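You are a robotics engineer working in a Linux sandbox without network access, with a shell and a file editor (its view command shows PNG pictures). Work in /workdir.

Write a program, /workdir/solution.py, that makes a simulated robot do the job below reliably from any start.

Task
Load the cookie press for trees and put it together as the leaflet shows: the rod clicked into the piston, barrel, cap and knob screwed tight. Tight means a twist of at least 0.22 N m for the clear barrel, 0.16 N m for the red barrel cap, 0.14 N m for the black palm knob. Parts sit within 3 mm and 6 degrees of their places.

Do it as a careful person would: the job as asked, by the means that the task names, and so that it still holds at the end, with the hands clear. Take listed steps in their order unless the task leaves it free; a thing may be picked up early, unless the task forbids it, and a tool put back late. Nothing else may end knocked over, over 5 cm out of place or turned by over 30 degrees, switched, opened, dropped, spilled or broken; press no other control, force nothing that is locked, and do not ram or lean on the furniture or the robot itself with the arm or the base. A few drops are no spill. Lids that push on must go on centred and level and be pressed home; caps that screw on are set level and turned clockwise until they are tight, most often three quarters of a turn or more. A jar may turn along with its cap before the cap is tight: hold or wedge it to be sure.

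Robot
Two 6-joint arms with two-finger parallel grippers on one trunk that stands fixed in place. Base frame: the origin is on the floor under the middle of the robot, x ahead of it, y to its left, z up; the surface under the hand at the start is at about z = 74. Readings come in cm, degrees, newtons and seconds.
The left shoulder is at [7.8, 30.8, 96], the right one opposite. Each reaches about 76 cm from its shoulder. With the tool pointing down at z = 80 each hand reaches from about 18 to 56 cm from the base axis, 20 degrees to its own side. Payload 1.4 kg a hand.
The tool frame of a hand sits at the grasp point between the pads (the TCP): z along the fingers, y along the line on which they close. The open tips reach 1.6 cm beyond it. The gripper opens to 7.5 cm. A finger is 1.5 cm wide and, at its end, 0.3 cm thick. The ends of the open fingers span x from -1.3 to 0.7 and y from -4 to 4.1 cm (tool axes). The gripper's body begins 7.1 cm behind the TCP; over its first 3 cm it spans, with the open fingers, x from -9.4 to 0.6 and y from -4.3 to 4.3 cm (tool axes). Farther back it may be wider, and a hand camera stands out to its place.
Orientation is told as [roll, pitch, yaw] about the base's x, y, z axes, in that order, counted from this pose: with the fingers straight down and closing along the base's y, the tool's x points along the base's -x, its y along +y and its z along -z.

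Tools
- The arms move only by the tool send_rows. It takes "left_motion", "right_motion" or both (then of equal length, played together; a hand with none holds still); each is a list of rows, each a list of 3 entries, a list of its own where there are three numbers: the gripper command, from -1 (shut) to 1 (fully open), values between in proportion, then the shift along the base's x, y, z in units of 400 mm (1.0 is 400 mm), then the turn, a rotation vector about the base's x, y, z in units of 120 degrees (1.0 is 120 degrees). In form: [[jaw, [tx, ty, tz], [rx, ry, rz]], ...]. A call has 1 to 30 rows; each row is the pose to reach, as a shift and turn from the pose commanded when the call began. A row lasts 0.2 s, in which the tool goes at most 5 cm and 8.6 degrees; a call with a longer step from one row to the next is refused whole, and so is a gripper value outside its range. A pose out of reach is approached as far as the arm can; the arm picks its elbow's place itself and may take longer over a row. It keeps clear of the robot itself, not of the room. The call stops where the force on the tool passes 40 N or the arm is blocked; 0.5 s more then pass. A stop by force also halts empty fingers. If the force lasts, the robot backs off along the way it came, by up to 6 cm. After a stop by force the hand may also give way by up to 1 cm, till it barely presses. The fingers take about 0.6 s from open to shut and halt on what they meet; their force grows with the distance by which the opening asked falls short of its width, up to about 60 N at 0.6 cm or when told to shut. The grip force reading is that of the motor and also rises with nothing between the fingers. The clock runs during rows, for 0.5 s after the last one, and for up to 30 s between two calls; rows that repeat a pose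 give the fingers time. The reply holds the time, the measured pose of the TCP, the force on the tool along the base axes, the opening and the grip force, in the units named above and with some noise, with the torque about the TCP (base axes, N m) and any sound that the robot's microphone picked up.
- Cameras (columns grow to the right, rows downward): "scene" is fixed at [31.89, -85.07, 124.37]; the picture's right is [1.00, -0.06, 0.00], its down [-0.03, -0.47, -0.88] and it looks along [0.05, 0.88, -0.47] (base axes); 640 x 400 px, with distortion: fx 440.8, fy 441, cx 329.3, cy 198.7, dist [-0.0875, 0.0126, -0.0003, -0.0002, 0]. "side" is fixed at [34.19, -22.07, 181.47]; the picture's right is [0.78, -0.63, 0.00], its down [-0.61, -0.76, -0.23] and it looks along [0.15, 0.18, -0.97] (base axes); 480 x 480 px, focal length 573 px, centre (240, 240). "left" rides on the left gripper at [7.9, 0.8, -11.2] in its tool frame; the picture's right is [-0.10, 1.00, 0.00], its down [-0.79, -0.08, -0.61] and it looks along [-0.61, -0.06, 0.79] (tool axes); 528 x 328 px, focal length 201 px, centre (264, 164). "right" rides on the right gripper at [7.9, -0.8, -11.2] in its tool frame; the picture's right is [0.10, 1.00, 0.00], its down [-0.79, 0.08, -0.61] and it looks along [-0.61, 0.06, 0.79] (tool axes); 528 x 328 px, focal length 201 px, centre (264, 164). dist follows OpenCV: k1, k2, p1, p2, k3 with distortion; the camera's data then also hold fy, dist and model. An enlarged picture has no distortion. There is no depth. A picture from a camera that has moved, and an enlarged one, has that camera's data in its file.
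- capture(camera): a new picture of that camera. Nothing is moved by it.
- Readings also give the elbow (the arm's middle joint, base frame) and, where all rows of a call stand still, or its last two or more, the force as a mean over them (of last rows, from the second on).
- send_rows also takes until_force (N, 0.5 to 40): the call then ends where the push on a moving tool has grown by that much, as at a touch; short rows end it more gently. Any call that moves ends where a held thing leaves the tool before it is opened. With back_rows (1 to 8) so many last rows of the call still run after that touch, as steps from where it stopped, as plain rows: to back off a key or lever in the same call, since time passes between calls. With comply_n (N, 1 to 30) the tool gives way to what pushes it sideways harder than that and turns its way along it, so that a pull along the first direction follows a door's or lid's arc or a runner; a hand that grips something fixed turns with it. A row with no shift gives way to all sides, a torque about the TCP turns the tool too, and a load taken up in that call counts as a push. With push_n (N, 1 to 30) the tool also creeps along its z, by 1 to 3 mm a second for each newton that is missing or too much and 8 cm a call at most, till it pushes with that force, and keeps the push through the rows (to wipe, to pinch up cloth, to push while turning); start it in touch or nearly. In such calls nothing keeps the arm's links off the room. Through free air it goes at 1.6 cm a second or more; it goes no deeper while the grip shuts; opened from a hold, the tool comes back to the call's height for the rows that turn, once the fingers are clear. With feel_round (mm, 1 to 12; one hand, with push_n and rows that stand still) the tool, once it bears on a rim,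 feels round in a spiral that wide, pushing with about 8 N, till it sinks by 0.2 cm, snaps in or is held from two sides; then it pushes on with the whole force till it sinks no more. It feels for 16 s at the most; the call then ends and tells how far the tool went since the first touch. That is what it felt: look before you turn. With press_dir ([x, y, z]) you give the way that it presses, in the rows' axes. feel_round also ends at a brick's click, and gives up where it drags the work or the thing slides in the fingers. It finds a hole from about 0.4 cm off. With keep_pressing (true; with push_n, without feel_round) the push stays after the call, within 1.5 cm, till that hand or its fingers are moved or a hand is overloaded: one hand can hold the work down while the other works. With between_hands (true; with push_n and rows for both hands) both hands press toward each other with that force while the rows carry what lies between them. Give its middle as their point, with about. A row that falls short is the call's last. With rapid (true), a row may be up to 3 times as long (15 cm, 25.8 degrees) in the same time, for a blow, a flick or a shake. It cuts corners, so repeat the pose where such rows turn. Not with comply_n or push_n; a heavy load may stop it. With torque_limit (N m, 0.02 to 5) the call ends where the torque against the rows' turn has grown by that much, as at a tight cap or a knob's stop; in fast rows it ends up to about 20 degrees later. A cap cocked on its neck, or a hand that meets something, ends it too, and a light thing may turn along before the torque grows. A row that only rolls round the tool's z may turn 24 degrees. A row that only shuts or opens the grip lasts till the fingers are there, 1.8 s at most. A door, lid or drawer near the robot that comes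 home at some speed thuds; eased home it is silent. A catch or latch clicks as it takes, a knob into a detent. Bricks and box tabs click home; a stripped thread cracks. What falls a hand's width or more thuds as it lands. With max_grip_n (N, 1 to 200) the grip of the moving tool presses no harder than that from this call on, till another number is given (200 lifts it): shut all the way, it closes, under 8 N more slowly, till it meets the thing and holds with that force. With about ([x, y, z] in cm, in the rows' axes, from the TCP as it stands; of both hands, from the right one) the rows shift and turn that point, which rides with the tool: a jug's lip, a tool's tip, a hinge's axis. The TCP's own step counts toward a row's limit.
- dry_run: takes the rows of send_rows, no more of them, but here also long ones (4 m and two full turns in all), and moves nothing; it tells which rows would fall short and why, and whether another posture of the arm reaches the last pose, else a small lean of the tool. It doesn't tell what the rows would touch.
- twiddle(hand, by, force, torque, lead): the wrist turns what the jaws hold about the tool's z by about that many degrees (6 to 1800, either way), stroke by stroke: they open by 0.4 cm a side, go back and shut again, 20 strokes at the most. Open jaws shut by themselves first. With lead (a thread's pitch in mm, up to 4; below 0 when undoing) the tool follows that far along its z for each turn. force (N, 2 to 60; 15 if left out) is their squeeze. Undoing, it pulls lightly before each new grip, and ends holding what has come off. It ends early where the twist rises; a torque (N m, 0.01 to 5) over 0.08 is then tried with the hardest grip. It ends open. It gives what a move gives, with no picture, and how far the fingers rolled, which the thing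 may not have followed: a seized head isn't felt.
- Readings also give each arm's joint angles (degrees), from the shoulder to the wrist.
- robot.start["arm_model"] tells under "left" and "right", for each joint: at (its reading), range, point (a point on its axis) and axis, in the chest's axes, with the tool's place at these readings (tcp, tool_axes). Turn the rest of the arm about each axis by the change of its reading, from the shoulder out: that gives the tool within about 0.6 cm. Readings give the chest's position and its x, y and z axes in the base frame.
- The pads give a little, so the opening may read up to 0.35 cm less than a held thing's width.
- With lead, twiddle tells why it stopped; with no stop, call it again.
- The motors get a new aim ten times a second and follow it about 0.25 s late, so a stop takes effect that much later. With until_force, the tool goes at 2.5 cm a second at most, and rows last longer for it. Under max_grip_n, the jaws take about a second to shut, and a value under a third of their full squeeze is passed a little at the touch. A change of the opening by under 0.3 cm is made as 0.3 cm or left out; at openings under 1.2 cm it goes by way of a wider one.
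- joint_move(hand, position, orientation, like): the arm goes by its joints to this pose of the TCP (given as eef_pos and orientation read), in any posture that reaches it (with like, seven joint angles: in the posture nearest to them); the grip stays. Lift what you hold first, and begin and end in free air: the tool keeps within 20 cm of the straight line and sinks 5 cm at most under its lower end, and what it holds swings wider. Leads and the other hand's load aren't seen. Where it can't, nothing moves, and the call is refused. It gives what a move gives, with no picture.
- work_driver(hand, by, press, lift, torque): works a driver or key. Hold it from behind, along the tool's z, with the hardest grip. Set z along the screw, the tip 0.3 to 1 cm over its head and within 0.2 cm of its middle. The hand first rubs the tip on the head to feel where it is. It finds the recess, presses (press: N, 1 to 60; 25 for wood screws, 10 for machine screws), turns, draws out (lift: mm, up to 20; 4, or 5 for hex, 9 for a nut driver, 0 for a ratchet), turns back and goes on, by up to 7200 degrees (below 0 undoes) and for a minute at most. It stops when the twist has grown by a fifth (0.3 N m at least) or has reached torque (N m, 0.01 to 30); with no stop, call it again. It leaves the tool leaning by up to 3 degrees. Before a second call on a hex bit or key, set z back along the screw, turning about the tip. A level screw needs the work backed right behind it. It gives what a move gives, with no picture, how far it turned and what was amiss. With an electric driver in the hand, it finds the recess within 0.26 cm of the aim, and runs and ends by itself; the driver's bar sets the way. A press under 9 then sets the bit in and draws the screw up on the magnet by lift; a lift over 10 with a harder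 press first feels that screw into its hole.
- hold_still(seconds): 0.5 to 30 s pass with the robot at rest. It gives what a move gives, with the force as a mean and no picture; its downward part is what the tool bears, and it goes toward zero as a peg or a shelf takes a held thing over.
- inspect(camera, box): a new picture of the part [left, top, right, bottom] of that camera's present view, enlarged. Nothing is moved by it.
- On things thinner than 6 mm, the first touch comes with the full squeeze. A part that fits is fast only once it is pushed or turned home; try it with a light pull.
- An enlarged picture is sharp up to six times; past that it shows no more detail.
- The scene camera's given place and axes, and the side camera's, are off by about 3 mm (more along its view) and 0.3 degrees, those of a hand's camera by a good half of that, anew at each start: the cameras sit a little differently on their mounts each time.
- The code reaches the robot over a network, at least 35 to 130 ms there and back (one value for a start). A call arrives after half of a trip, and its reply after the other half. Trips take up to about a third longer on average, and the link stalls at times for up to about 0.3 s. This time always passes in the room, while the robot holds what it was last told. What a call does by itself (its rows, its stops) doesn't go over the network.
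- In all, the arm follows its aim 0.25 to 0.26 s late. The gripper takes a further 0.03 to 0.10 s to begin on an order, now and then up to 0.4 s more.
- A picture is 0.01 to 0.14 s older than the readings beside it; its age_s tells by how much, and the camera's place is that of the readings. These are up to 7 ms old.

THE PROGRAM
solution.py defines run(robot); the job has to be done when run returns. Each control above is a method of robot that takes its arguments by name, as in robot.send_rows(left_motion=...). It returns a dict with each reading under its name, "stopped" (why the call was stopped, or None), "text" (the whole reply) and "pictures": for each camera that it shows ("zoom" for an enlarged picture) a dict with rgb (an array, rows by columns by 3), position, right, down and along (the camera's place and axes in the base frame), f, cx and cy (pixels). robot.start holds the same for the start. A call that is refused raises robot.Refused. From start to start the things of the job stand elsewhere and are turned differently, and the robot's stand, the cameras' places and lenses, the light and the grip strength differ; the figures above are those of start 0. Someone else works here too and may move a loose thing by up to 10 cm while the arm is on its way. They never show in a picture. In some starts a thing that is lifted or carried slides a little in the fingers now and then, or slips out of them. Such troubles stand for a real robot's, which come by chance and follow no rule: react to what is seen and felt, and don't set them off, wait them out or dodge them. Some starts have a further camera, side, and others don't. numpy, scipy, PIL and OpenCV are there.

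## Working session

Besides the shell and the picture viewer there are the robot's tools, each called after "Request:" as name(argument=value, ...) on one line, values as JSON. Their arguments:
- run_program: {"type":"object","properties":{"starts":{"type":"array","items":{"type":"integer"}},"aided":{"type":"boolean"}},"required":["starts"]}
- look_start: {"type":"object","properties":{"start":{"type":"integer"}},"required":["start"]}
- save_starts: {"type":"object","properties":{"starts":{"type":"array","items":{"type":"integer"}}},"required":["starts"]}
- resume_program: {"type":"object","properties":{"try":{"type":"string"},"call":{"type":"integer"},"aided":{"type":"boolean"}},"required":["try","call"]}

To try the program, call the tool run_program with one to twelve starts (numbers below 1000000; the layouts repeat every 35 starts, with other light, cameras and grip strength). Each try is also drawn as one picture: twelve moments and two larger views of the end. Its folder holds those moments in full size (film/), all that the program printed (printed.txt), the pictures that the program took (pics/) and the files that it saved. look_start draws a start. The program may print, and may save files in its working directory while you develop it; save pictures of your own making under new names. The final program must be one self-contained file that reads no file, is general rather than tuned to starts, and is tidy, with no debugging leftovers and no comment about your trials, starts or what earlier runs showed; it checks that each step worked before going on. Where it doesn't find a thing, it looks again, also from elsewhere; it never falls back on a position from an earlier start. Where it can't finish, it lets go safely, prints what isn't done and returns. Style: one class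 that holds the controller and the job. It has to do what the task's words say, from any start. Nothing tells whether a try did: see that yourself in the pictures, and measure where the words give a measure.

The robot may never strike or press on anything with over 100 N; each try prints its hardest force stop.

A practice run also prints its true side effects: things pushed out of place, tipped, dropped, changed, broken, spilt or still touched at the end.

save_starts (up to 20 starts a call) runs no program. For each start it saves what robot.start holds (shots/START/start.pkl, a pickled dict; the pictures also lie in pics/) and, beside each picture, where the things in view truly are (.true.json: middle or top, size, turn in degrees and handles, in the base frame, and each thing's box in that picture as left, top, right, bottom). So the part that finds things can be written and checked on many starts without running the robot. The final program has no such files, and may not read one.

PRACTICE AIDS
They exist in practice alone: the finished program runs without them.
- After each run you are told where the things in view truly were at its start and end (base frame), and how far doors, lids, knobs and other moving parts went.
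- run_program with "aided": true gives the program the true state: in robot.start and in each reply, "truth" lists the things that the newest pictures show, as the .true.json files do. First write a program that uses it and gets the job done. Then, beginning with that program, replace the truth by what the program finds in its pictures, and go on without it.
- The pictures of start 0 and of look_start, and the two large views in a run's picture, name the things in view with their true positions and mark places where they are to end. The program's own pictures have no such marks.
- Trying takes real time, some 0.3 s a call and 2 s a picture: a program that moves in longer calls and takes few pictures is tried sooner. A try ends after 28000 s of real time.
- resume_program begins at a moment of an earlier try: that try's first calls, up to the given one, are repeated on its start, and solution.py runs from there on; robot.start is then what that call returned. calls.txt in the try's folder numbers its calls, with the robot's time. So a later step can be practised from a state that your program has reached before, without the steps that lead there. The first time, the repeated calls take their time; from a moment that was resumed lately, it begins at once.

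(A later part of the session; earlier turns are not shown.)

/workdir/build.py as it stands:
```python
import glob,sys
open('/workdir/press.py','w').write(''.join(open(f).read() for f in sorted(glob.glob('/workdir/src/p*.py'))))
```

```bash
cd /workdir; cat src/p6_grasp.py src/p5b_find.py
```

```text
    # ---- taking and setting down

    def merits(self, hand, pose, grip, opening, rise, ignore):
        """How well the hand can come down by the rise to each spin of a grip on a part."""
        p, R = spun(pose, grip, SPINS)
        raised = grounding(p, R, opening)
        stages = [joint_readings(self.arms[hand], p + np.outer(raised + share * rise, UP), R)
                  for share in (0, 0.4, 1)]
        leeway = np.min([self.leeway(hand, *stage) for stage in stages], 0)
        merit, usable = np.full(len(SPINS), -np.inf), np.flatnonzero(leeway > 3)
        if len(usable):
            spheres, ignore = hand_spheres(opening), [other_hand(hand), *ignore]
            gap = np.min([self.clearance(hand, angles[usable], spheres, ignore) for angles, _ in stages], 0)
            merit[usable] = (np.where(gap > 0.1, 2 * np.sqrt(np.clip(gap, 0, 2.5)), -np.inf)
                             + np.minimum(leeway[usable], 20) / 10
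                             - abs(stages[0][0][usable, 4:]).sum(1) / 3)
        return merit - 4 * raised + self.variety * self.random.standard_normal(len(SPINS))

    def stance(self, hand, pose, hold, opening, rise, ignore):
        """The merit of the best way to have a part at this pose with this hold, and the tool's
        pose in the part's frame for it."""
        merit = self.merits(hand, pose, invert(hold), opening, rise, ignore)
        return merit.max(), turned(invert(hold), np.zeros(3), turn(SPINS[merit.argmax()] * UP))

    def choose(self, name, pose, choices, goals):
        """The best hand and hold to take a part from this pose to one of the goals, or None.
        A goal is a pose, the rise above it that is needed, and the parts to be ignored there."""
        fit, plans = FITS[name], []
        ends = [pose, upended(SHAPES[name], pose)][:1 + fit.two_way]
        if name == "barrel":
            ends = [end for end in ends if end[1][:, 2] @ self.barrel_top > -0.3]
        near = self.stack(name) + {"rod": ["holder"], "barrel": ["ring", "disc"]}.get(name, [])
        opening = min(fit.width + 2, FULL_OPENING)
        for hand in HANDS:
            for rank, hold in enumerate(choices):
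                takes = [self.stance(hand, end, hold, opening, 5, near) + (end,) for end in ends]
                merit, grip, end = max(takes, key=lambda take: take[0])
                for goal in goals if merit > -np.inf else ():
                    there = self.stance(hand, goal[0], hold, fit.width + 1, goal[1], [name] + goal[2])[0]
                    plans.append(Record(merit=merit + there - 0.3 * rank, hand=hand, grip=grip,
                                        pose=end, opening=opening, near=near))
        return best(plans)

    def check(self, camera, *names, needed=False):
        """Makes sure that a loose part or a stack is still about where it was, and measures it.
        Unless that is needed, it may be out of sight."""
        seen = self.verify([camera, "scene"], names)
        if seen is False or needed and not seen:
            self.lose(self.root(names[0]))
            raise Trouble(f"the {names[0]} is not where it was")

    def check_load(self, hand):
        """Measures how the held part sits in the fingers, in which it may have slid."""
        name = self.arms[hand].held
        for doubt in (0.04, 0.5):
            self.loosen(name, [doubt, 0.02, doubt, 0.005, doubt / 3, 0.005])
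            if any([self.look(hand, part) for part in self.stack(name)]):
                return
        raise Trouble(f"the {name} is not seen in the {hand} hand")

    def clasp(self, hand, width, squeeze):
        """Shuts the fingers on something that should be so wide."""
        arm = self.arms[hand]
        self.set_jaw(hand, 0, squeeze)
        if abs(arm.opening - width) > 0.45:
            raise Trouble(f"the {hand} hand shut to {arm.opening} cm instead of {width}")
        arm.width = arm.opening

    def take(self, name, plan):
        """Picks a part up as planned, looking at it anew on the way down."""
        hand, fit, frame = plan.hand, FITS[name], self.frames[name]
        frame.pose = plan.pose

        def above(rise):
            pose = compose(self.pose(name), plan.grip)
            return shifted(pose, (rise + grounding(*pose, plan.opening)) * UP)

        self.park(other_hand(hand))
        self.set_jaw(hand, plan.opening)
        self.travel(hand, above(5))
        self.scan(hand)
        if self.frames[name] is not frame or not frame.shape:
            raise Trouble(f"the {name} has been moved")
        self.check(hand, name, needed=True)
        self.look("scene", name)
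        if self.clearance(hand, self.line(hand, above(5), above(0)), self.carried(hand), plan.near).min() < -0.3:
            raise Trouble(f"something is in the way to the {name}")
        self.glide(hand, above(1.2))
        self.check(hand, name)
        self.glide(hand, above(0), 0.6)
        self.settle(hand, above(0), 0.15, 1.5 if name in ("disc", "piston", "cap") else 0.5)
        if grounding(*above(-0.1), plan.opening) > 0.09:
            self.push(hand, 3)
        self.clasp(hand, fit.width, fit.squeeze)
        self.relax(hand)
        self.lift(hand, name, 5)

    def lift(self, hand, name, rise):
        """Lifts a part or a stack that the fingers have shut on."""
        self.attach(name, hand)
        self.arms[hand].held = name
        self.loosen(name, [0.1, 0.15, 0.1, 2 * DEG, 2 * DEG, 2 * DEG])
        self.shift(hand, rise * UP)
        self.check_load(hand)

    def let_go(self, hand, margin=1.2):
        """Opens the fingers by the margin; what they held stays where it is."""
        arm = self.arms[hand]
        self.relax(hand)
        if arm.held:
            self.attach(arm.held, None)
            self.loosen(arm.held, [0.15, 0.15, 0.1, DEG, DEG, DEG])
            arm.held = None
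        self.set_jaw(hand, arm.opening + margin)

    def holding(self, hand, point, axis=UP):
        """The tool's pose that puts the held part's foot at the point, with its axis as given."""
        p, R = self.pose(self.arms[hand].held)
        return shifted(turned(self.pose(hand), p, swing(R[:, 2], axis)), point - p)

    def bring(self, hand, goal, rise, ignore):
        """Carries the held part to so high above the goal."""
        arm = self.arms[hand]
        merit, grip = self.stance(hand, goal, self.frames[arm.held].pose, arm.width + 1, rise, ignore)
        if merit == -np.inf:
            raise Trouble(f"the {hand} hand can't bring the {arm.held} to its place")
        self.travel(hand, shifted(compose(goal, grip), rise * UP))
        self.check_load(hand)

    def lower(self, hand, goal):
        """Lowers the held part onto the table at the goal, and lets it go."""
        arm, name, axis = self.arms[hand], self.arms[hand].held, goal[1][:, 2]
        self.glide(hand, self.holding(hand, goal[0] + 0.8 * UP, axis))
        self.check_load(hand)
        for _ in range(6):
            self.glide(hand, self.holding(hand, goal[0] - 0.25 * UP, axis), 0.4)
            if arm.force[2] > 1.5:
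                break
        self.let_go(hand, 2)
        self.add(name, None, (np.r_[self.pose(name)[0][:2], goal[0][2]], goal[1]),
                 [0.3, 0.3, 0.03, 0.004, 0.004, 0.06 * (abs(axis[2]) < 0.5)])

    def set_down(self, hand, goal):
        """Carries the held part to a goal on the table and leaves it there."""
        name = self.arms[hand].held
        self.bring(hand, shifted(goal, 0.5 * UP), 3, [])
        self.lower(hand, goal)
        if name == "barrel" and self.barrel_top.any():
            self.barrel_top = goal[1][:, 2]
        self.retreat(hand)
        self.check(hand, *self.stack(name))

    def layovers(self, name):
        """Poses in which a part can rest on the free table."""
        shape, poses = SHAPES[name], []
        for spot in self.free_spots(name, 8):
            poses.append((spot, np.eye(3)))
            for axis in heading(np.arange(0, 360, 45) * DEG) if name == "barrel" else ():
                poses.append((spot + shape.radius * UP - axis * shape.height / 2, along(axis)))
        return [pose for pose in poses
                if self.gap_at(body_spheres(shape, pose)[:, :3], self.stack(name)).min() > 1.5]

    def onward(self, name, pose, goal):
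        """The merit of the best way on from a layover to the goal."""
        top, self.barrel_top = self.barrel_top, pose[1][:, 2] * self.barrel_top.any()
        plan = self.choose(name, pose, FITS[name].good, [goal])
        self.barrel_top = top
        return plan.merit if plan else -np.inf

    def serves(self, hand, goal):
        """Whether the part sits in the fingers in a way in which it can be brought to the goal."""
        arm = self.arms[hand]
        shape, hold = SHAPES[arm.held], self.frames[arm.held].pose
        return (any(np.linalg.norm(middle(shape, hold) - middle(shape, good)) < 1.5
                    and angle_between(hold[1][:, 2], good[1][:, 2]) < 20 * DEG
                    for good in FITS[arm.held].good)
                and self.stance(hand, goal[0], hold, arm.width + 1, *goal[1:])[0] > -np.inf)

    def put_aside(self, hand, goal):
        """Sets the held part down where it can be taken with a better hold or by the other hand."""
        arm, plans = self.arms[hand], []
        for pose in self.layovers(arm.held):
            merit = self.stance(hand, shifted(pose, 0.5 * UP), self.frames[arm.held].pose, arm.width + 2, 3, [])[0]
            if merit > -np.inf:
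                plans.append(Record(merit=merit + max(self.onward(arm.held, pose, goal), -20), pose=pose))
        if not plans:
            raise Trouble(f"the {hand} hand can't set the {arm.held} down")
        self.set_down(hand, best(plans).pose)

    def fetch(self, name, goal):
        """Gets a part into a hand that can take it to the goal, if need be by way of the table."""
        for _ in range(7):
            hand = self.root(name)
            if hand in HANDS and self.serves(hand, goal):
                return hand
            if hand in HANDS:
                self.put_aside(hand, goal)
                continue
            self.find(name)
            plan = self.choose(name, self.pose(name), FITS[name].good, [goal]) or self.choose(
                name, self.pose(name), FITS[name].spare,
                [(pose, 3, []) for pose in self.layovers(name) if self.onward(name, pose, goal) > -np.inf])
            if not plan:
                break
            self.take(name, plan)
        raise Trouble(f"no hand can take the {name}")

    # ---- finding things

    def gap_at(self, points, ignore=()):
        """How far each point is from the nearest thing."""
        return np.min([distance(bulk(SHAPES[name], self.pose(name)), points)
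                       for name in self.parts() if name not in ignore] + [distance(TRUNK[0], points)], 0)

    def suppose(self, view, name, centre, R, slack):
        """Tracks a thing or its stack afresh, as showing in the picture where this place of its
        middle would. The slack tells how far it may be from resting level there."""
        shape, root = SHAPES[name], self.root(name)
        pose = centre - R[:, 2] * shape.height / 2, R
        if root != name:
            p, R_root = compose(pose, compose(invert(self.pose(name)), self.pose(root)))
            pose = p, turn(turn_vector(R_root))
        self.add(root, None, pose, [6, 6, 0.03 + slack, 0.004 + slack / 4, 0.004 + slack / 4, 0.1])
        across = along(centre - view.pose[0])[:, :2].T
        rows = across @ (lever(R[:, 2] * shape.height / 2) @ self.relation(name, view.camera))[:3]
        self.correct(rows, np.zeros(2), np.eye(2) * (1 if shape.flat else 0.4) ** 2)

    def rating(self, view, name, guess):
        """How well a guess at a thing's place fits a picture."""
        self.suppose(view, name, *guess)
        fit = self.fit(view, name)
        self.forget(self.root(name))
        return 0 if fit is None or fit.match < 0.35 else fit.support - fit.surprise / 200 - 0.08 * guess[2]

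    def hints(self, name):
        """Where other things suggest that the middle of this one is, and how it is turned."""
        known, hints = self.parts(), []
        if name in FITS and name in self.last_seen and FITS[name].guide in self.stack("ring"):
            hints.append((self.on_axis(FITS[name].guide, FITS[name].seat + SHAPES[name].height / 2), np.eye(3)))
        if name == "rod" and "holder" in known:
            hints.append((self.on_axis("holder", 6.1), np.eye(3)))
        for end in ("star", "heart") if name == "rack" and "disc" in known else ():
            if end in known:
                centre = np.r_[self.pose("disc")[0][:2], TABLE_Z + 0.3]
                x, y, _ = self.pose(end)[0] - centre
                hints.append((centre, turn(np.arctan2(y, x) * UP)))
        return hints

    def seek(self, view, name):
        """Searches a picture for a thing whose place is unknown, and takes a closer look."""
        shape, eye = SHAPES[name], self.pose(view.camera)[0]
        last = None if name in self.fallen else self.last_seen.get(self.root(name))
        hubs, reach = ([arm.foot for arm in self.arms.values()], 76) if last is None else ([last], 16)

        def usable(centres):
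            away = np.min([np.hypot(*(centres - hub)[:, :2].T) for hub in hubs], 0)
            plausible = (away < reach) & (unit(eye - centres)[:, 2] > 0.15) | shape.flat
            return plausible & ~self.hidden(eye, centres, name) & (self.gap_at(centres) > shape.half.min() / 2)

        view.pose = self.pose(view.camera)
        if self.root(name) == name:
            guesses = sightings(view, shape, rests(name, name in self.fallen), usable) + self.hints(name)
        else:
            height = self.height(name, self.root(name)) + shape.height / 2
            guesses = sightings(view, shape, [(height, np.eye(3))], usable)
        ratings = [self.rating(view, name, (*guess, 0)) for guess in guesses]
        for k in np.argsort(ratings)[:-3:-1]:
            if ratings[k] < 0.3:
                break
            centre, R = guesses[k]
            self.suppose(view, name, centre, R, 0.5)
            close = self.close_up(view.camera.split()[0], name) or view
            variants = [(centre, R, 0), (centre, R, 1)][:2 - shape.flat]
            if name == "rod" and R[2, 2] < 0.5:
                variants.append((centre, R * [1, -1, -1], 0))
            scores = [self.rating(close, name, variant) for variant in variants]
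            if max(scores) > 0.55:
                self.suppose(view, name, *variants[np.argmax(scores)])
                if self.measure(close, name):
                    self.unproven[self.root(name)] = eye
                    return
                self.forget(self.root(name))

    def verify(self, cameras, names, doubts=(0.05, 0.5, 2)):
        """Measures a loose part or a stack with the first camera that shows it, casting further
        round if it has shifted. False if it is not there, None if it is out of sight."""
        results = []
        for doubt in doubts:
            slack = min(doubt, 0.5)
            self.loosen(self.bottom(names[0]), [doubt, doubt, slack / 5, slack / 30, slack / 30, slack / 10])
            for camera in cameras:
                results += [self.look(camera, name) for name in names]
                if True in results:
                    return True
                if False in results and doubt == doubts[0]:
                    break
            if False not in results:
                return None
        return False

    def scan(self, camera):
        """Measures the things in a camera's view, and seeks those whose places are unknown."""
        view = self.snap(camera)
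        roots = [name for name in self.parts() if self.root(name) == name != "rack"]
        for root in roots:
            self.loosen(root, [0.03, 0.03, 0, 0, 0, 0])
        fits = {name: self.fit(view, name) for root in roots for name in self.stack(root)}
        clearest = sorted(filter(fits.get, fits), key=lambda name: -fits[name].support * fits[name].share)
        seen = {name: self.measure(view, name) for name in clearest}
        gone = {root: self.pose(root) for root in roots
                if missed([seen.get(name) for name in self.stack(root)])
                and self.verify([camera], self.stack(root), (0.05, 0.5)) is False}
        for root in gone:
            self.lose(root)
        for name in SHAPES:
            if name not in self.parts():
                self.seek(view, name)
        for root in gone.keys() - self.parts() - self.unproven.keys():
            self.add(root, None, gone[root], [0.2, 0.2, 0.05, 0.01, 0.01, 0.02])
        if camera in HANDS and list(seen.values()).count(True) > 1:
            view.pose = self.pose(view.camera)
            self.table |= framed(view, GRID) & tinted(sample(view.colours, project(view, GRID)), "table")

    def vantages(self, lookouts):
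        """Moves the hands from one lookout to the next, and yields each camera as it is ready."""
        for hand in HANDS:
            self.park(hand)
        yield "scene"
        for hand in HANDS:
            for lookout in lookouts:
                goal = station(hand, *lookout)
                if self.clearance(hand, joint_readings(self.arms[hand], *goal)[0][None], self.carried(hand)) > 2:
                    self.travel(hand, goal)
                    yield hand
            self.park(hand)

    def find(self, name):
        """Looks for a thing until its place is known: from where the cameras are, then from elsewhere."""
        if name in self.parts():
            return
        for cameras in (CAMERAS, self.vantages(LOOKOUTS), self.vantages(LOOKOUTS[::-1])):
            for camera in cameras:
                self.scan(camera)
                if name in self.parts():
                    return
            self.fallen.add(name)
        raise Trouble(f"the {name} is nowhere to be seen")

    def free_spots(self, name, count):
        """Some places on the table, the best first, with room to set a part down and take it again."""
        rest = self.stack(name)
        own = np.min([distance(bulk(SHAPES[part], self.pose(part)), GRID) for part in rest], 0) < 2
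        inland = ndimage.distance_transform_edt(ndimage.binary_closing(self.table | own, np.ones((2, 2))))
        room = np.minimum(self.gap_at(GRID + UP, rest), self.gap_at(GRID + 7 * UP, rest) - 2)
        near, far = np.sort([np.linalg.norm((GRID - arm.foot)[..., :2], axis=2)
                             for arm in self.arms.values()], 0)
        stretch = (np.maximum(near - 37, 0) + np.maximum(far - 43, 0) + far / 10
                   + 2 * np.maximum(29 - GRID[..., 0], 0))
        merit = np.minimum(room, 9) + np.minimum(inland, 7) - 0.7 * stretch
        merit[(inland < SHAPES[name].radius + 1.5) | (room < SHAPES[name].radius + 1.5)] = -np.inf
        spots = []
        while len(spots) < count and merit.max() > -np.inf:
            spots.append(GRID.reshape(-1, 3)[merit.argmax()])
            merit[np.linalg.norm(GRID - spots[-1], axis=2) < 5] = -np.inf
        return spots
```

```bash
cd /workdir; python build.py; cp press.py solution.py; python -c "import solution"
```

```text
(no output)
```

Request:
run_program(starts=[22,23,25,27,28,30,31,32])

```text
start 22: the program ran to its end; ended at 215 s after 179 calls; force stops 0; side effects: none; picture: runs/038_start22/film.png
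truly, at the start (base frame, cm): foot ring middle [22.0, -3.3, 75.3], turned 173.0 degrees; green tree disc middle [29.4, 20.7, 76.3], turned -90.0 degrees; dough log middle [53.9, 20.6, 77.8], turned -19.0 degrees; white piston middle [55.7, -6.8, 75.1], turned 72.0 degrees; orange stop collar middle [45.9, -42.1, 75.2], turned 164.0 degrees; clear barrel middle [41.2, 6.3, 76.6], turned 162.0 degrees; steel rod middle [45.0, -22.0, 80.1], turned -90.0 degrees; red barrel cap middle [25.7, -25.3, 75.0], turned -117.0 degrees; black palm knob middle [38.6, -23.0, 75.4], turned -148.0 degrees; pink heart disc middle [29.0, 12.5, 76.3], turned -90.0 degrees; yellow star disc middle [29.0, 29.5, 76.3], turned -90.0 degrees; white coaster middle [44.0, 25.0, 74.3], turned -90.0 degrees
truly, at the end (base frame, cm): foot ring middle [22.0, -3.3, 75.3], turned 173.0 degrees; green tree disc middle [29.4, 20.7, 76.3], turned -90.0 degrees; dough log middle [53.9, 20.6, 77.8], turned -19.0 degrees; white piston middle [55.7, -6.8, 75.1], turned 72.0 degrees; orange stop collar middle [45.9, -42.1, 75.2], turned 164.0 degrees; clear barrel middle [41.2, 6.3, 76.6], turned 162.0 degrees; steel rod middle [45.0, -22.0, 80.1], turned -90.0 degrees; red barrel cap middle [25.7, -25.3, 75.0], turned -117.0 degrees; black palm knob middle [38.6, -23.0, 75.4], turned -148.0 degrees; yellow star disc middle [29.0, 29.5, 76.3], turned -90.0 degrees; white coaster middle [44.0, 25.0, 74.3], turned -90.0 degrees; pink heart disc middle [29.0, 12.5, 76.3], turned -90.0 degrees
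Trouble with 'stand the foot ring up': the right hand shut to 0.0 cm instead of 5.9
Trouble with 'stand the foot ring up': the right arm was stopped on its way
Trouble with 'stand the foot ring up': the left hand shut to 0.0 cm instead of 5.9
Trouble with 'stand the foot ring up': the right hand shut to 0.0 cm instead of 5.9
Trouble with 'stand the foot ring up': the left hand shut to 0.0 cm instead of 5.9
Trouble with 'stand the foot ring up': the right hand shut to 0.0 cm instead of 5.9
Trouble with 'stand the foot ring up': the right hand shut to 0.0 cm instead of 5.9
Trouble with 'stand the foot ring up': the left arm was stopped on its way
Not done: stand the foot ring up; lay the tree disc into the ring; screw the barrel tight; load the dough; put the piston in; click the rod into the piston; screw the cap tight; slide the collar on; screw the knob tight

start 23: the program ran to its end; ended at 968 s after 740 calls; force stops 0; side effects: none; picture: runs/038_start23/film.png
truly, at the start (base frame, cm): foot ring middle [53.0, 10.1, 75.3], turned -69.0 degrees; green tree disc middle [39.0, 26.0, 76.3], turned -90.0 degrees; dough log middle [51.9, 20.4, 77.8], turned 30.0 degrees; white piston middle [33.3, -26.9, 75.1], turned 158.0 degrees; orange stop collar middle [53.4, -26.2, 75.2], turned 93.0 degrees; clear barrel middle [41.2, -6.5, 76.6], turned -12.0 degrees; steel rod middle [55.0, -17.0, 80.1], turned -90.0 degrees; red barrel cap middle [39.2, 4.1, 75.0], turned -88.0 degrees; black palm knob middle [57.6, -1.3, 75.4], turned -159.0 degrees; pink heart disc middle [39.0, 17.5, 76.3], turned -90.0 degrees; yellow star disc middle [39.0, 34.5, 76.3], turned -90.0 degrees; white coaster middle [54.0, 30.0, 74.3], turned -90.0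 degrees; leaflet middle [77.9, -13.7, 87.3], turned -101.0 degrees
truly, at the end (base frame, cm): foot ring middle [29.7, 1.7, 75.3], turned -156.0 degrees; green tree disc middle [29.7, 1.8, 75.3], turned 169.0 degrees; dough log middle [29.8, 1.8, 79.3], turned -41.0 degrees; white piston middle [29.7, 1.7, 84.2], turned 165.0 degrees; orange stop collar middle [29.7, 1.7, 87.6], turned 145.0 degrees; clear barrel middle [29.7, 1.7, 80.5], turned 171.0 degrees; steel rod middle [29.7, 1.7, 89.4], turned -88.0 degrees; red barrel cap middle [29.7, 1.7, 85.4], turned 53.0 degrees; black palm knob middle [29.7, 1.7, 95.2], turned -158.0 degrees; yellow star disc middle [39.0, 34.5, 76.3], turned -90.0 degrees; pink heart disc middle [39.0, 17.5, 76.3], turned -90.0 degrees; white coaster middle [54.0, 30.0, 74.3], turned -90.0 degrees
Trouble with 'load the dough': the dough slipped out of the left hand
Trouble with 'put the piston in': the piston does not sit in its place
Trouble with 'put the piston in': no hand can take the piston
The cookie press is ready.

start 25: the program ran to its end; ended at 1053 s after 827 calls; force stops 0; side effects: none; picture: runs/038_start25/film.png
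truly, at the start (base frame, cm): foot ring middle [46.1, -17.2, 75.3], turned 166.0 degrees; green tree disc middle [39.0, 36.0, 76.3], turned -90.0 degrees; dough log middle [58.9, 17.1, 77.8], turned -93.0 degrees; white piston middle [36.8, -29.5, 75.1], turned 126.0 degrees; orange stop collar middle [44.0, 11.3, 75.2], turned -62.0 degrees; clear barrel middle [32.3, 10.5, 76.6], turned 58.0 degrees; steel rod middle [55.0, -7.0, 80.1], turned -90.0 degrees; red barrel cap middle [36.5, -5.1, 75.0], turned -168.0 degrees; black palm knob middle [57.8, -18.8, 75.4], turned -44.0 degrees; pink heart disc middle [39.0, 27.5, 76.3], turned -90.0 degrees; yellow star disc middle [39.0, 44.5, 76.3], turned -90.0 degrees
truly, at the end (base frame, cm): foot ring middle [27.4, 0.0, 75.3], turned 156.0 degrees; green tree disc middle [27.5, 0.0, 75.3], turned 48.0 degrees; dough log middle [27.3, -0.1, 79.3], turned -156.0 degrees; white piston middle [27.4, 0.1, 84.2], turned 154.0 degrees; orange stop collar middle [27.5, 0.0, 87.6], turned -108.0 degrees; clear barrel middle [27.4, 0.0, 80.5], turned 64.0 degrees; steel rod middle [27.4, 0.0, 89.4], turned -91.0 degrees; red barrel cap middle [27.4, 0.0, 85.4], turned -2.0 degrees; black palm knob middle [27.4, 0.0, 95.2], turned -20.0 degrees; yellow star disc middle [39.0, 44.5, 76.3], turned -90.0 degrees; pink heart disc middle [39.0, 27.5, 76.3], turned -89.0 degrees; white coaster middle [54.0, 40.0, 74.3], turned -90.0 degrees
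Trouble with 'lay the tree disc into the ring': the disc slipped out of the left hand
Trouble with 'screw the barrel tight': the barrel is the wrong way up
Trouble with 'screw the barrel tight': the ring slipped out of the right hand
The cookie press is ready.

start 27: the program ran to its end; ended at 1197 s after 919 calls; force stops 0; side effects: none; picture: runs/038_start27/film.png
truly, at the start (base frame, cm): foot ring middle [22.6, 2.6, 75.3], turned -125.0 degrees; green tree disc middle [29.0, 36.2, 76.3], turned -93.0 degrees; dough log middle [57.1, 41.9, 77.8], turned -54.0 degrees; white piston middle [30.0, -8.5, 75.1], turned 33.0 degrees; orange stop collar middle [26.4, -23.1, 75.2], turned 13.0 degrees; clear barrel middle [50.3, 14.7, 76.6], turned -16.0 degrees; steel rod middle [45.0, -7.0, 80.1], turned -90.0 degrees; red barrel cap middle [45.1, 1.7, 75.0], turned 161.0 degrees; black palm knob middle [41.4, -16.2, 75.4], turned 12.0 degrees; pink heart disc middle [29.0, 27.5, 76.3], turned -90.0 degrees; yellow star disc middle [29.0, 44.5, 76.3], turned -90.0 degrees
truly, at the end (base frame, cm): foot ring middle [24.9, 0.1, 75.3], turned -6.0 degrees; green tree disc middle [24.8, 0.0, 75.3], turned -56.0 degrees; dough log middle [25.1, 0.0, 79.3], turned 7.0 degrees; white piston middle [24.9, 0.0, 84.2], turned 175.0 degrees; orange stop collar middle [24.9, 0.0, 87.6], turned -2.0 degrees; clear barrel middle [24.9, 0.1, 80.5], turned -60.0 degrees; steel rod middle [24.9, 0.0, 89.4], turned 61.0 degrees; red barrel cap middle [24.9, 0.1, 85.4], turned 106.0 degrees; black palm knob middle [24.9, 0.0, 95.2], turned 33.0 degrees; yellow star disc middle [29.0, 44.5, 76.3], turned -90.0 degrees; pink heart disc middle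 [29.0, 27.5, 76.3], turned -90.0 degrees; white coaster middle [44.0, 40.0, 74.3], turned -90.0 degrees
Trouble with 'stand the foot ring up': the right arm was stopped on its way
Trouble with 'stand the foot ring up': the right hand shut to 0.0 cm instead of 5.9
Trouble with 'stand the foot ring up': the right arm was stopped on its way
Trouble with 'stand the foot ring up': the left hand shut to 0.0 cm instead of 5.9
Trouble with 'screw the barrel tight': the barrel has been moved
Trouble with 'screw the barrel tight': the barrel is the wrong way up
Trouble with 'screw the cap tight': the cap is not tight yet
The cookie press is ready.

start 28: the program ran to its end; ended at 172 s after 112 calls; force stops 0; side effects: none; picture: runs/038_start28/film.png
truly, at the start (base frame, cm): foot ring middle [29.8, -7.9, 75.3], turned 174.0 degrees; green tree disc middle [34.0, 31.0, 76.3], turned -90.0 degrees; dough log middle [40.0, 13.1, 77.8], turned 173.0 degrees; white piston middle [31.6, -22.5, 75.1], turned -36.0 degrees; orange stop collar middle [46.0, -29.1, 75.2], turned 158.0 degrees; clear barrel middle [54.2, 12.3, 76.6], turned 161.0 degrees; steel rod middle [50.0, -12.0, 80.1], turned -90.0 degrees; red barrel cap middle [56.0, -20.1, 75.0], turned 111.0 degrees; black palm knob middle [47.5, 2.4, 75.4], turned 94.0 degrees; yellow star disc middle [34.0, 39.5, 76.3], turned -90.0 degrees; pink heart disc middle [34.0, 22.5, 76.3], turned -90.0 degrees; white coaster middle [49.0, 35.0, 74.3], turned -90.0 degrees
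truly, at the end (base frame, cm): foot ring middle [29.1, -1.1, 75.3], turned -171.0 degrees; green tree disc middle [29.1, -1.1, 75.3], turned -142.0 degrees; dough log middle [40.0, 13.1, 77.8], turned 173.0 degrees; white piston middle [31.6, -22.5, 75.1], turned -36.0 degrees; orange stop collar middle [46.0, -29.1, 75.2], turned 158.0 degrees; clear barrel middle [63.7, 11.2, 76.6], turned -100.0 degrees; steel rod middle [50.0, -12.0, 80.1], turned -90.0 degrees; red barrel cap middle [56.0, -20.1, 75.0], turned 111.0 degrees; black palm knob middle [47.5, 2.4, 75.4], turned 94.0 degrees; yellow star disc middle [34.0, 39.5, 76.3], turned -90.0 degrees; pink heart disc middle [34.0, 22.5, 76.3], turned -90.0 degrees; white coaster middle [49.0, 35.0, 74.3], turned -90.0 degrees
Trouble with 'screw the barrel tight': the barrel has been moved
Trouble with 'screw the barrel tight': no hand can take the barrel
Trouble with 'screw the barrel tight': no hand can take the barrel
Trouble with 'screw the barrel tight': no hand can take the barrel
Trouble with 'screw the barrel tight': no hand can take the barrel
Trouble with 'screw the barrel tight': no hand can take the barrel
Trouble with 'screw the barrel tight': no hand can take the barrel
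Trouble with 'screw the barrel tight': no hand can take the barrel
Not done: screw the barrel tight; load the dough; put the piston in; click the rod into the piston; screw the cap tight; slide the collar on; screw the knob tight

start 30: the program ran to its end; ended at 590 s after 508 calls; force stops 0; side effects: cp barrel on the floor; picture: runs/038_start30/film.png
truly, at the start (base frame, cm): foot ring middle [52.7, -15.6, 75.3], turned -151.0 degrees; green tree disc middle [39.0, 21.0, 76.3], turned -90.0 degrees; dough log middle [30.5, 7.7, 77.8], turned -59.0 degrees; white piston middle [38.9, -36.1, 75.1], turned -118.0 degrees; orange stop collar middle [42.5, -24.8, 75.2], turned -47.0 degrees; clear barrel middle [53.5, 9.8, 76.6], turned -19.0 degrees; steel rod middle [55.0, -22.0, 80.1], turned -90.0 degrees; red barrel cap middle [47.0, -36.6, 75.0], turned 175.0 degrees; black palm knob middle [39.5, -15.9, 75.4], turned -126.0 degrees; pink heart disc middle [39.0, 12.5, 76.3], turned -90.0 degrees; yellow star disc middle [39.0, 29.5, 76.3], turned -90.0 degrees; white coaster middle [54.0, 25.0, 74.3], turned -90.0 degrees
truly, at the end (base frame, cm): foot ring middle [41.0, -39.7, 75.3], turned 37.0 degrees; green tree disc middle [41.1, -39.8, 75.3], turned 127.0 degrees; dough log middle [30.5, 7.7, 77.8], turned -59.0 degrees; white piston middle [42.0, -33.4, 75.1], turned -119.0 degrees; orange stop collar middle [42.5, -24.8, 75.2], turned -47.0 degrees; clear barrel middle [36.7, -49.2, 2.6], turned -135.0 degrees; steel rod middle [55.0, -22.0, 80.1], turned -90.0 degrees; red barrel cap middle [47.0, -36.6, 75.0], turned 175.0 degrees; black palm knob middle [39.5, -15.9, 75.4], turned -126.0 degrees; pink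 heart disc middle [39.0, 12.5, 76.3], turned -90.0 degrees; yellow star disc middle [39.0, 29.5, 76.3], turned -90.0 degrees; white coaster middle [54.0, 25.0, 74.3], turned -90.0 degrees
Trouble with 'screw the barrel tight': the barrel is the wrong way up
Trouble with 'screw the barrel tight': the ring is not where it was
Trouble with 'screw the barrel tight': the ring is nowhere to be seen
Trouble with 'screw the barrel tight': the ring is nowhere to be seen
Trouble with 'screw the barrel tight': the ring is nowhere to be seen
Trouble with 'screw the barrel tight': something is in the way to the ring
Trouble with 'screw the barrel tight': something is in the way to the ring
Trouble with 'screw the barrel tight': something is in the way to the ring
Trouble with 'clear the hands': the barrel is not seen in the right hand
Trouble with 'clear the hands': the barrel is not seen in the right hand
Trouble with 'clear the hands': the barrel is not seen in the right hand
Trouble with 'clear the hands': the barrel is not seen in the right hand
Trouble with 'clear the hands': the barrel is not seen in the right hand
Trouble with 'clear the hands': the barrel is not seen in the right hand
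Trouble with 'clear the hands': the barrel is not seen in the right hand
Trouble with 'clear the hands': the barrel is not seen in the right hand
Not done: screw the barrel tight; load the dough; put the piston in; click the rod into the piston; screw the cap tight; slide the collar on; screw the knob tight

start 31: the program ran to its end; ended at 1054 s after 825 calls; force stops 0; side effects: none; picture: runs/038_start31/film.png
truly, at the start (base frame, cm): foot ring middle [51.9, 22.3, 75.3], turned -32.0 degrees; green tree disc middle [39.0, 31.0, 76.3], turned -90.0 degrees; dough log middle [47.1, 35.6, 77.8], turned 40.0 degrees; white piston middle [31.4, -7.1, 75.1], turned -126.0 degrees; orange stop collar middle [33.6, -23.0, 75.2], turned -30.0 degrees; clear barrel middle [49.9, -0.9, 76.6], turned 147.0 degrees; steel rod middle [55.0, -12.0, 80.1], turned -90.0 degrees; red barrel cap middle [52.3, 11.1, 75.0], turned -161.0 degrees; black palm knob middle [41.0, -33.0, 75.4], turned -134.0 degrees; pink heart disc middle [39.0, 22.5, 76.3], turned -90.0 degrees; yellow star disc middle [39.0, 39.5, 76.3], turned -90.0 degrees; white coaster middle [54.0, 35.0, 74.3], turned -90.0 degrees; leaflet middle [70.6, -6.9, 87.3], turned -99.0 degrees
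truly, at the end (base frame, cm): foot ring middle [34.5, -0.3, 75.3], turned -178.0 degrees; green tree disc middle [34.4, -0.3, 75.3], turned 140.0 degrees; dough log middle [34.3, -0.4, 79.3], turned -31.0 degrees; white piston middle [34.5, -0.2, 84.2], turned -167.0 degrees; orange stop collar middle [34.5, -0.3, 87.6], turned -8.0 degrees; clear barrel middle [34.5, -0.3, 80.5], turned 167.0 degrees; steel rod middle [34.5, -0.2, 89.4], turned -117.0 degrees; red barrel cap middle [34.5, -0.3, 85.4], turned 138.0 degrees; black palm knob middle [34.5, -0.2, 95.2], turned -126.0 degrees; yellow star disc middle [39.0, 39.5, 76.3], turned -90.0 degrees; pink heart disc middle [39.0, 22.5, 76.3], turned -90.0 degrees; white coaster middle [54.0, 35.0, 74.3], turned -90.0 degrees
Trouble with 'screw the knob tight': the right arm was stopped on its way
The cookie press is ready.

start 32: the program ran to its end; ended at 1009 s after 742 calls; force stops 1, the hardest at 40 N; side effects: none; picture: runs/038_start32/film.png
truly, at the start (base frame, cm): foot ring middle [35.1, -15.5, 75.3], turned 71.0 degrees; green tree disc middle [29.0, 31.0, 76.3], turned -90.0 degrees; dough log middle [38.9, 22.8, 77.8], turned -22.0 degrees; white piston middle [51.2, -25.3, 75.1], turned 178.0 degrees; orange stop collar middle [30.3, -8.3, 75.2], turned -162.0 degrees; clear barrel middle [41.1, 3.5, 76.6], turned 122.0 degrees; steel rod middle [45.0, -12.0, 80.1], turned -90.0 degrees; red barrel cap middle [30.2, 7.2, 75.0], turned 66.0 degrees; black palm knob middle [43.7, -25.1, 75.4], turned -111.0 degrees; pink heart disc middle [29.0, 22.5, 76.3], turned -90.0 degrees; yellow star disc middle [29.0, 39.5, 76.3], turned -90.0 degrees; white coaster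 middle [44.0, 35.0, 74.3], turned -90.0 degrees
truly, at the end (base frame, cm): foot ring middle [29.8, -0.8, 75.3], turned 4.0 degrees; green tree disc middle [29.8, -0.7, 75.3], turned 158.0 degrees; dough log middle [29.7, -0.7, 79.3], turned -84.0 degrees; white piston middle [29.8, -0.7, 84.2], turned 177.0 degrees; orange stop collar middle [29.8, -0.8, 87.6], turned 150.0 degrees; clear barrel middle [29.8, -0.8, 80.5], turned 47.0 degrees; steel rod middle [29.8, -0.7, 89.4], turned -95.0 degrees; red barrel cap middle [29.8, -0.8, 85.4], turned 95.0 degrees; black palm knob middle [29.8, -0.7, 95.2], turned -86.0 degrees; yellow star disc middle [29.0, 39.5, 76.3], turned -90.0 degrees; pink heart disc middle [29.0, 22.5, 76.3], turned -90.0 degrees; white coaster middle [44.0, 35.0, 74.3], turned -90.0 degrees
Trouble with 'screw the barrel tight': the barrel has been moved
The cookie press is ready.
```

```bash
cd /workdir; ls runs/038_start22 runs/038_start22/pics | head -30; head -c 1500 runs/038_start22/calls.txt
```

```text
runs/038_start22:
calls.txt
film
film.png
pics
printed.txt
solution.py

runs/038_start22/pics:
000_left.json
000_left.png
000_right.json
000_right.png
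000_scene.json
000_scene.png
000_side.json
000_side.png
003_scene.json
003_scene.png
004_zoom.json
004_zoom.png
005_zoom.json
005_zoom.png
006_zoom.json
006_zoom.png
007_zoom.json
007_zoom.png
008_zoom.json
008_zoom.png
010_zoom.json
1 3.1 s send_rows
2 4.8 s send_rows
3 4.9 s capture
4 7.3 s inspect
5 8.3 s inspect
6 8.9 s inspect
7 9.5 s inspect
8 10.1 s inspect
9 10.6 s inspect
10 11.2 s inspect
11 13.5 s inspect
12 14.2 s inspect
13 15.4 s inspect
14 16.2 s inspect
15 17.6 s inspect
16 18.9 s inspect
17 19.3 s inspect
18 22.0 s inspect
19 22.6 s inspect
20 24.8 s send_rows
21 24.9 s capture
22 26.6 s inspect
23 26.8 s inspect
24 27.8 s inspect
25 30.2 s send_rows
26 30.3 s capture
27 33.3 s send_rows
28 35.2 s send_rows
29 35.3 s capture
30 38.7 s send_rows
31 38.9 s capture
32 41.6 s send_rows
33 42.9 s send_rows
34 46.1 s send_rows
35 46.3 s capture
36 46.7 s inspect
37 46.9 s inspect
38 48.1 s send_rows
39 48.2 s inspect
40 49.5 s send_rows
41 50.3 s send_rows
42 51.1 s send_rows
43 52.0 s send_rows
44 52.8 s send_rows
45 53.6 s send_rows
46 54.5 s send_rows
47 55.4 s send_rows
48 56.2 s send_rows
49 57.1 s send_rows
50 57.9 s send_rows
51 61.7 s send_rows
52 62.8 s send_rows
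53 64.0 s send_rows
54 65.7 s send_rows
55 66.5 s send_rows
56 67.5 s send_rows
57 68.6 s send_rows
58 69.6 s send_rows
59 73.1 s send_rows
60 74.1 s send_rows
61 77.8 s send_rows
62 77.9 s capture
63 78.6 s inspect
64 78.8 s inspect
65 80.0 s send_rows
66 80.1 s inspect
67 81.2 s send_rows
68 82.1 s send_rows
69 82.9 s send_rows
70 83.8 s send_rows
71 84.6 s send_rows
72 85.4 s send_rows
73 86.3 s send_rows
74 87.1 s send_rows
75 88.0 s send_rows
76 88.8 s send_rows
77 89.7 s send_rows
78 93.3 s send_rows
79 94.3 s send_rows
```

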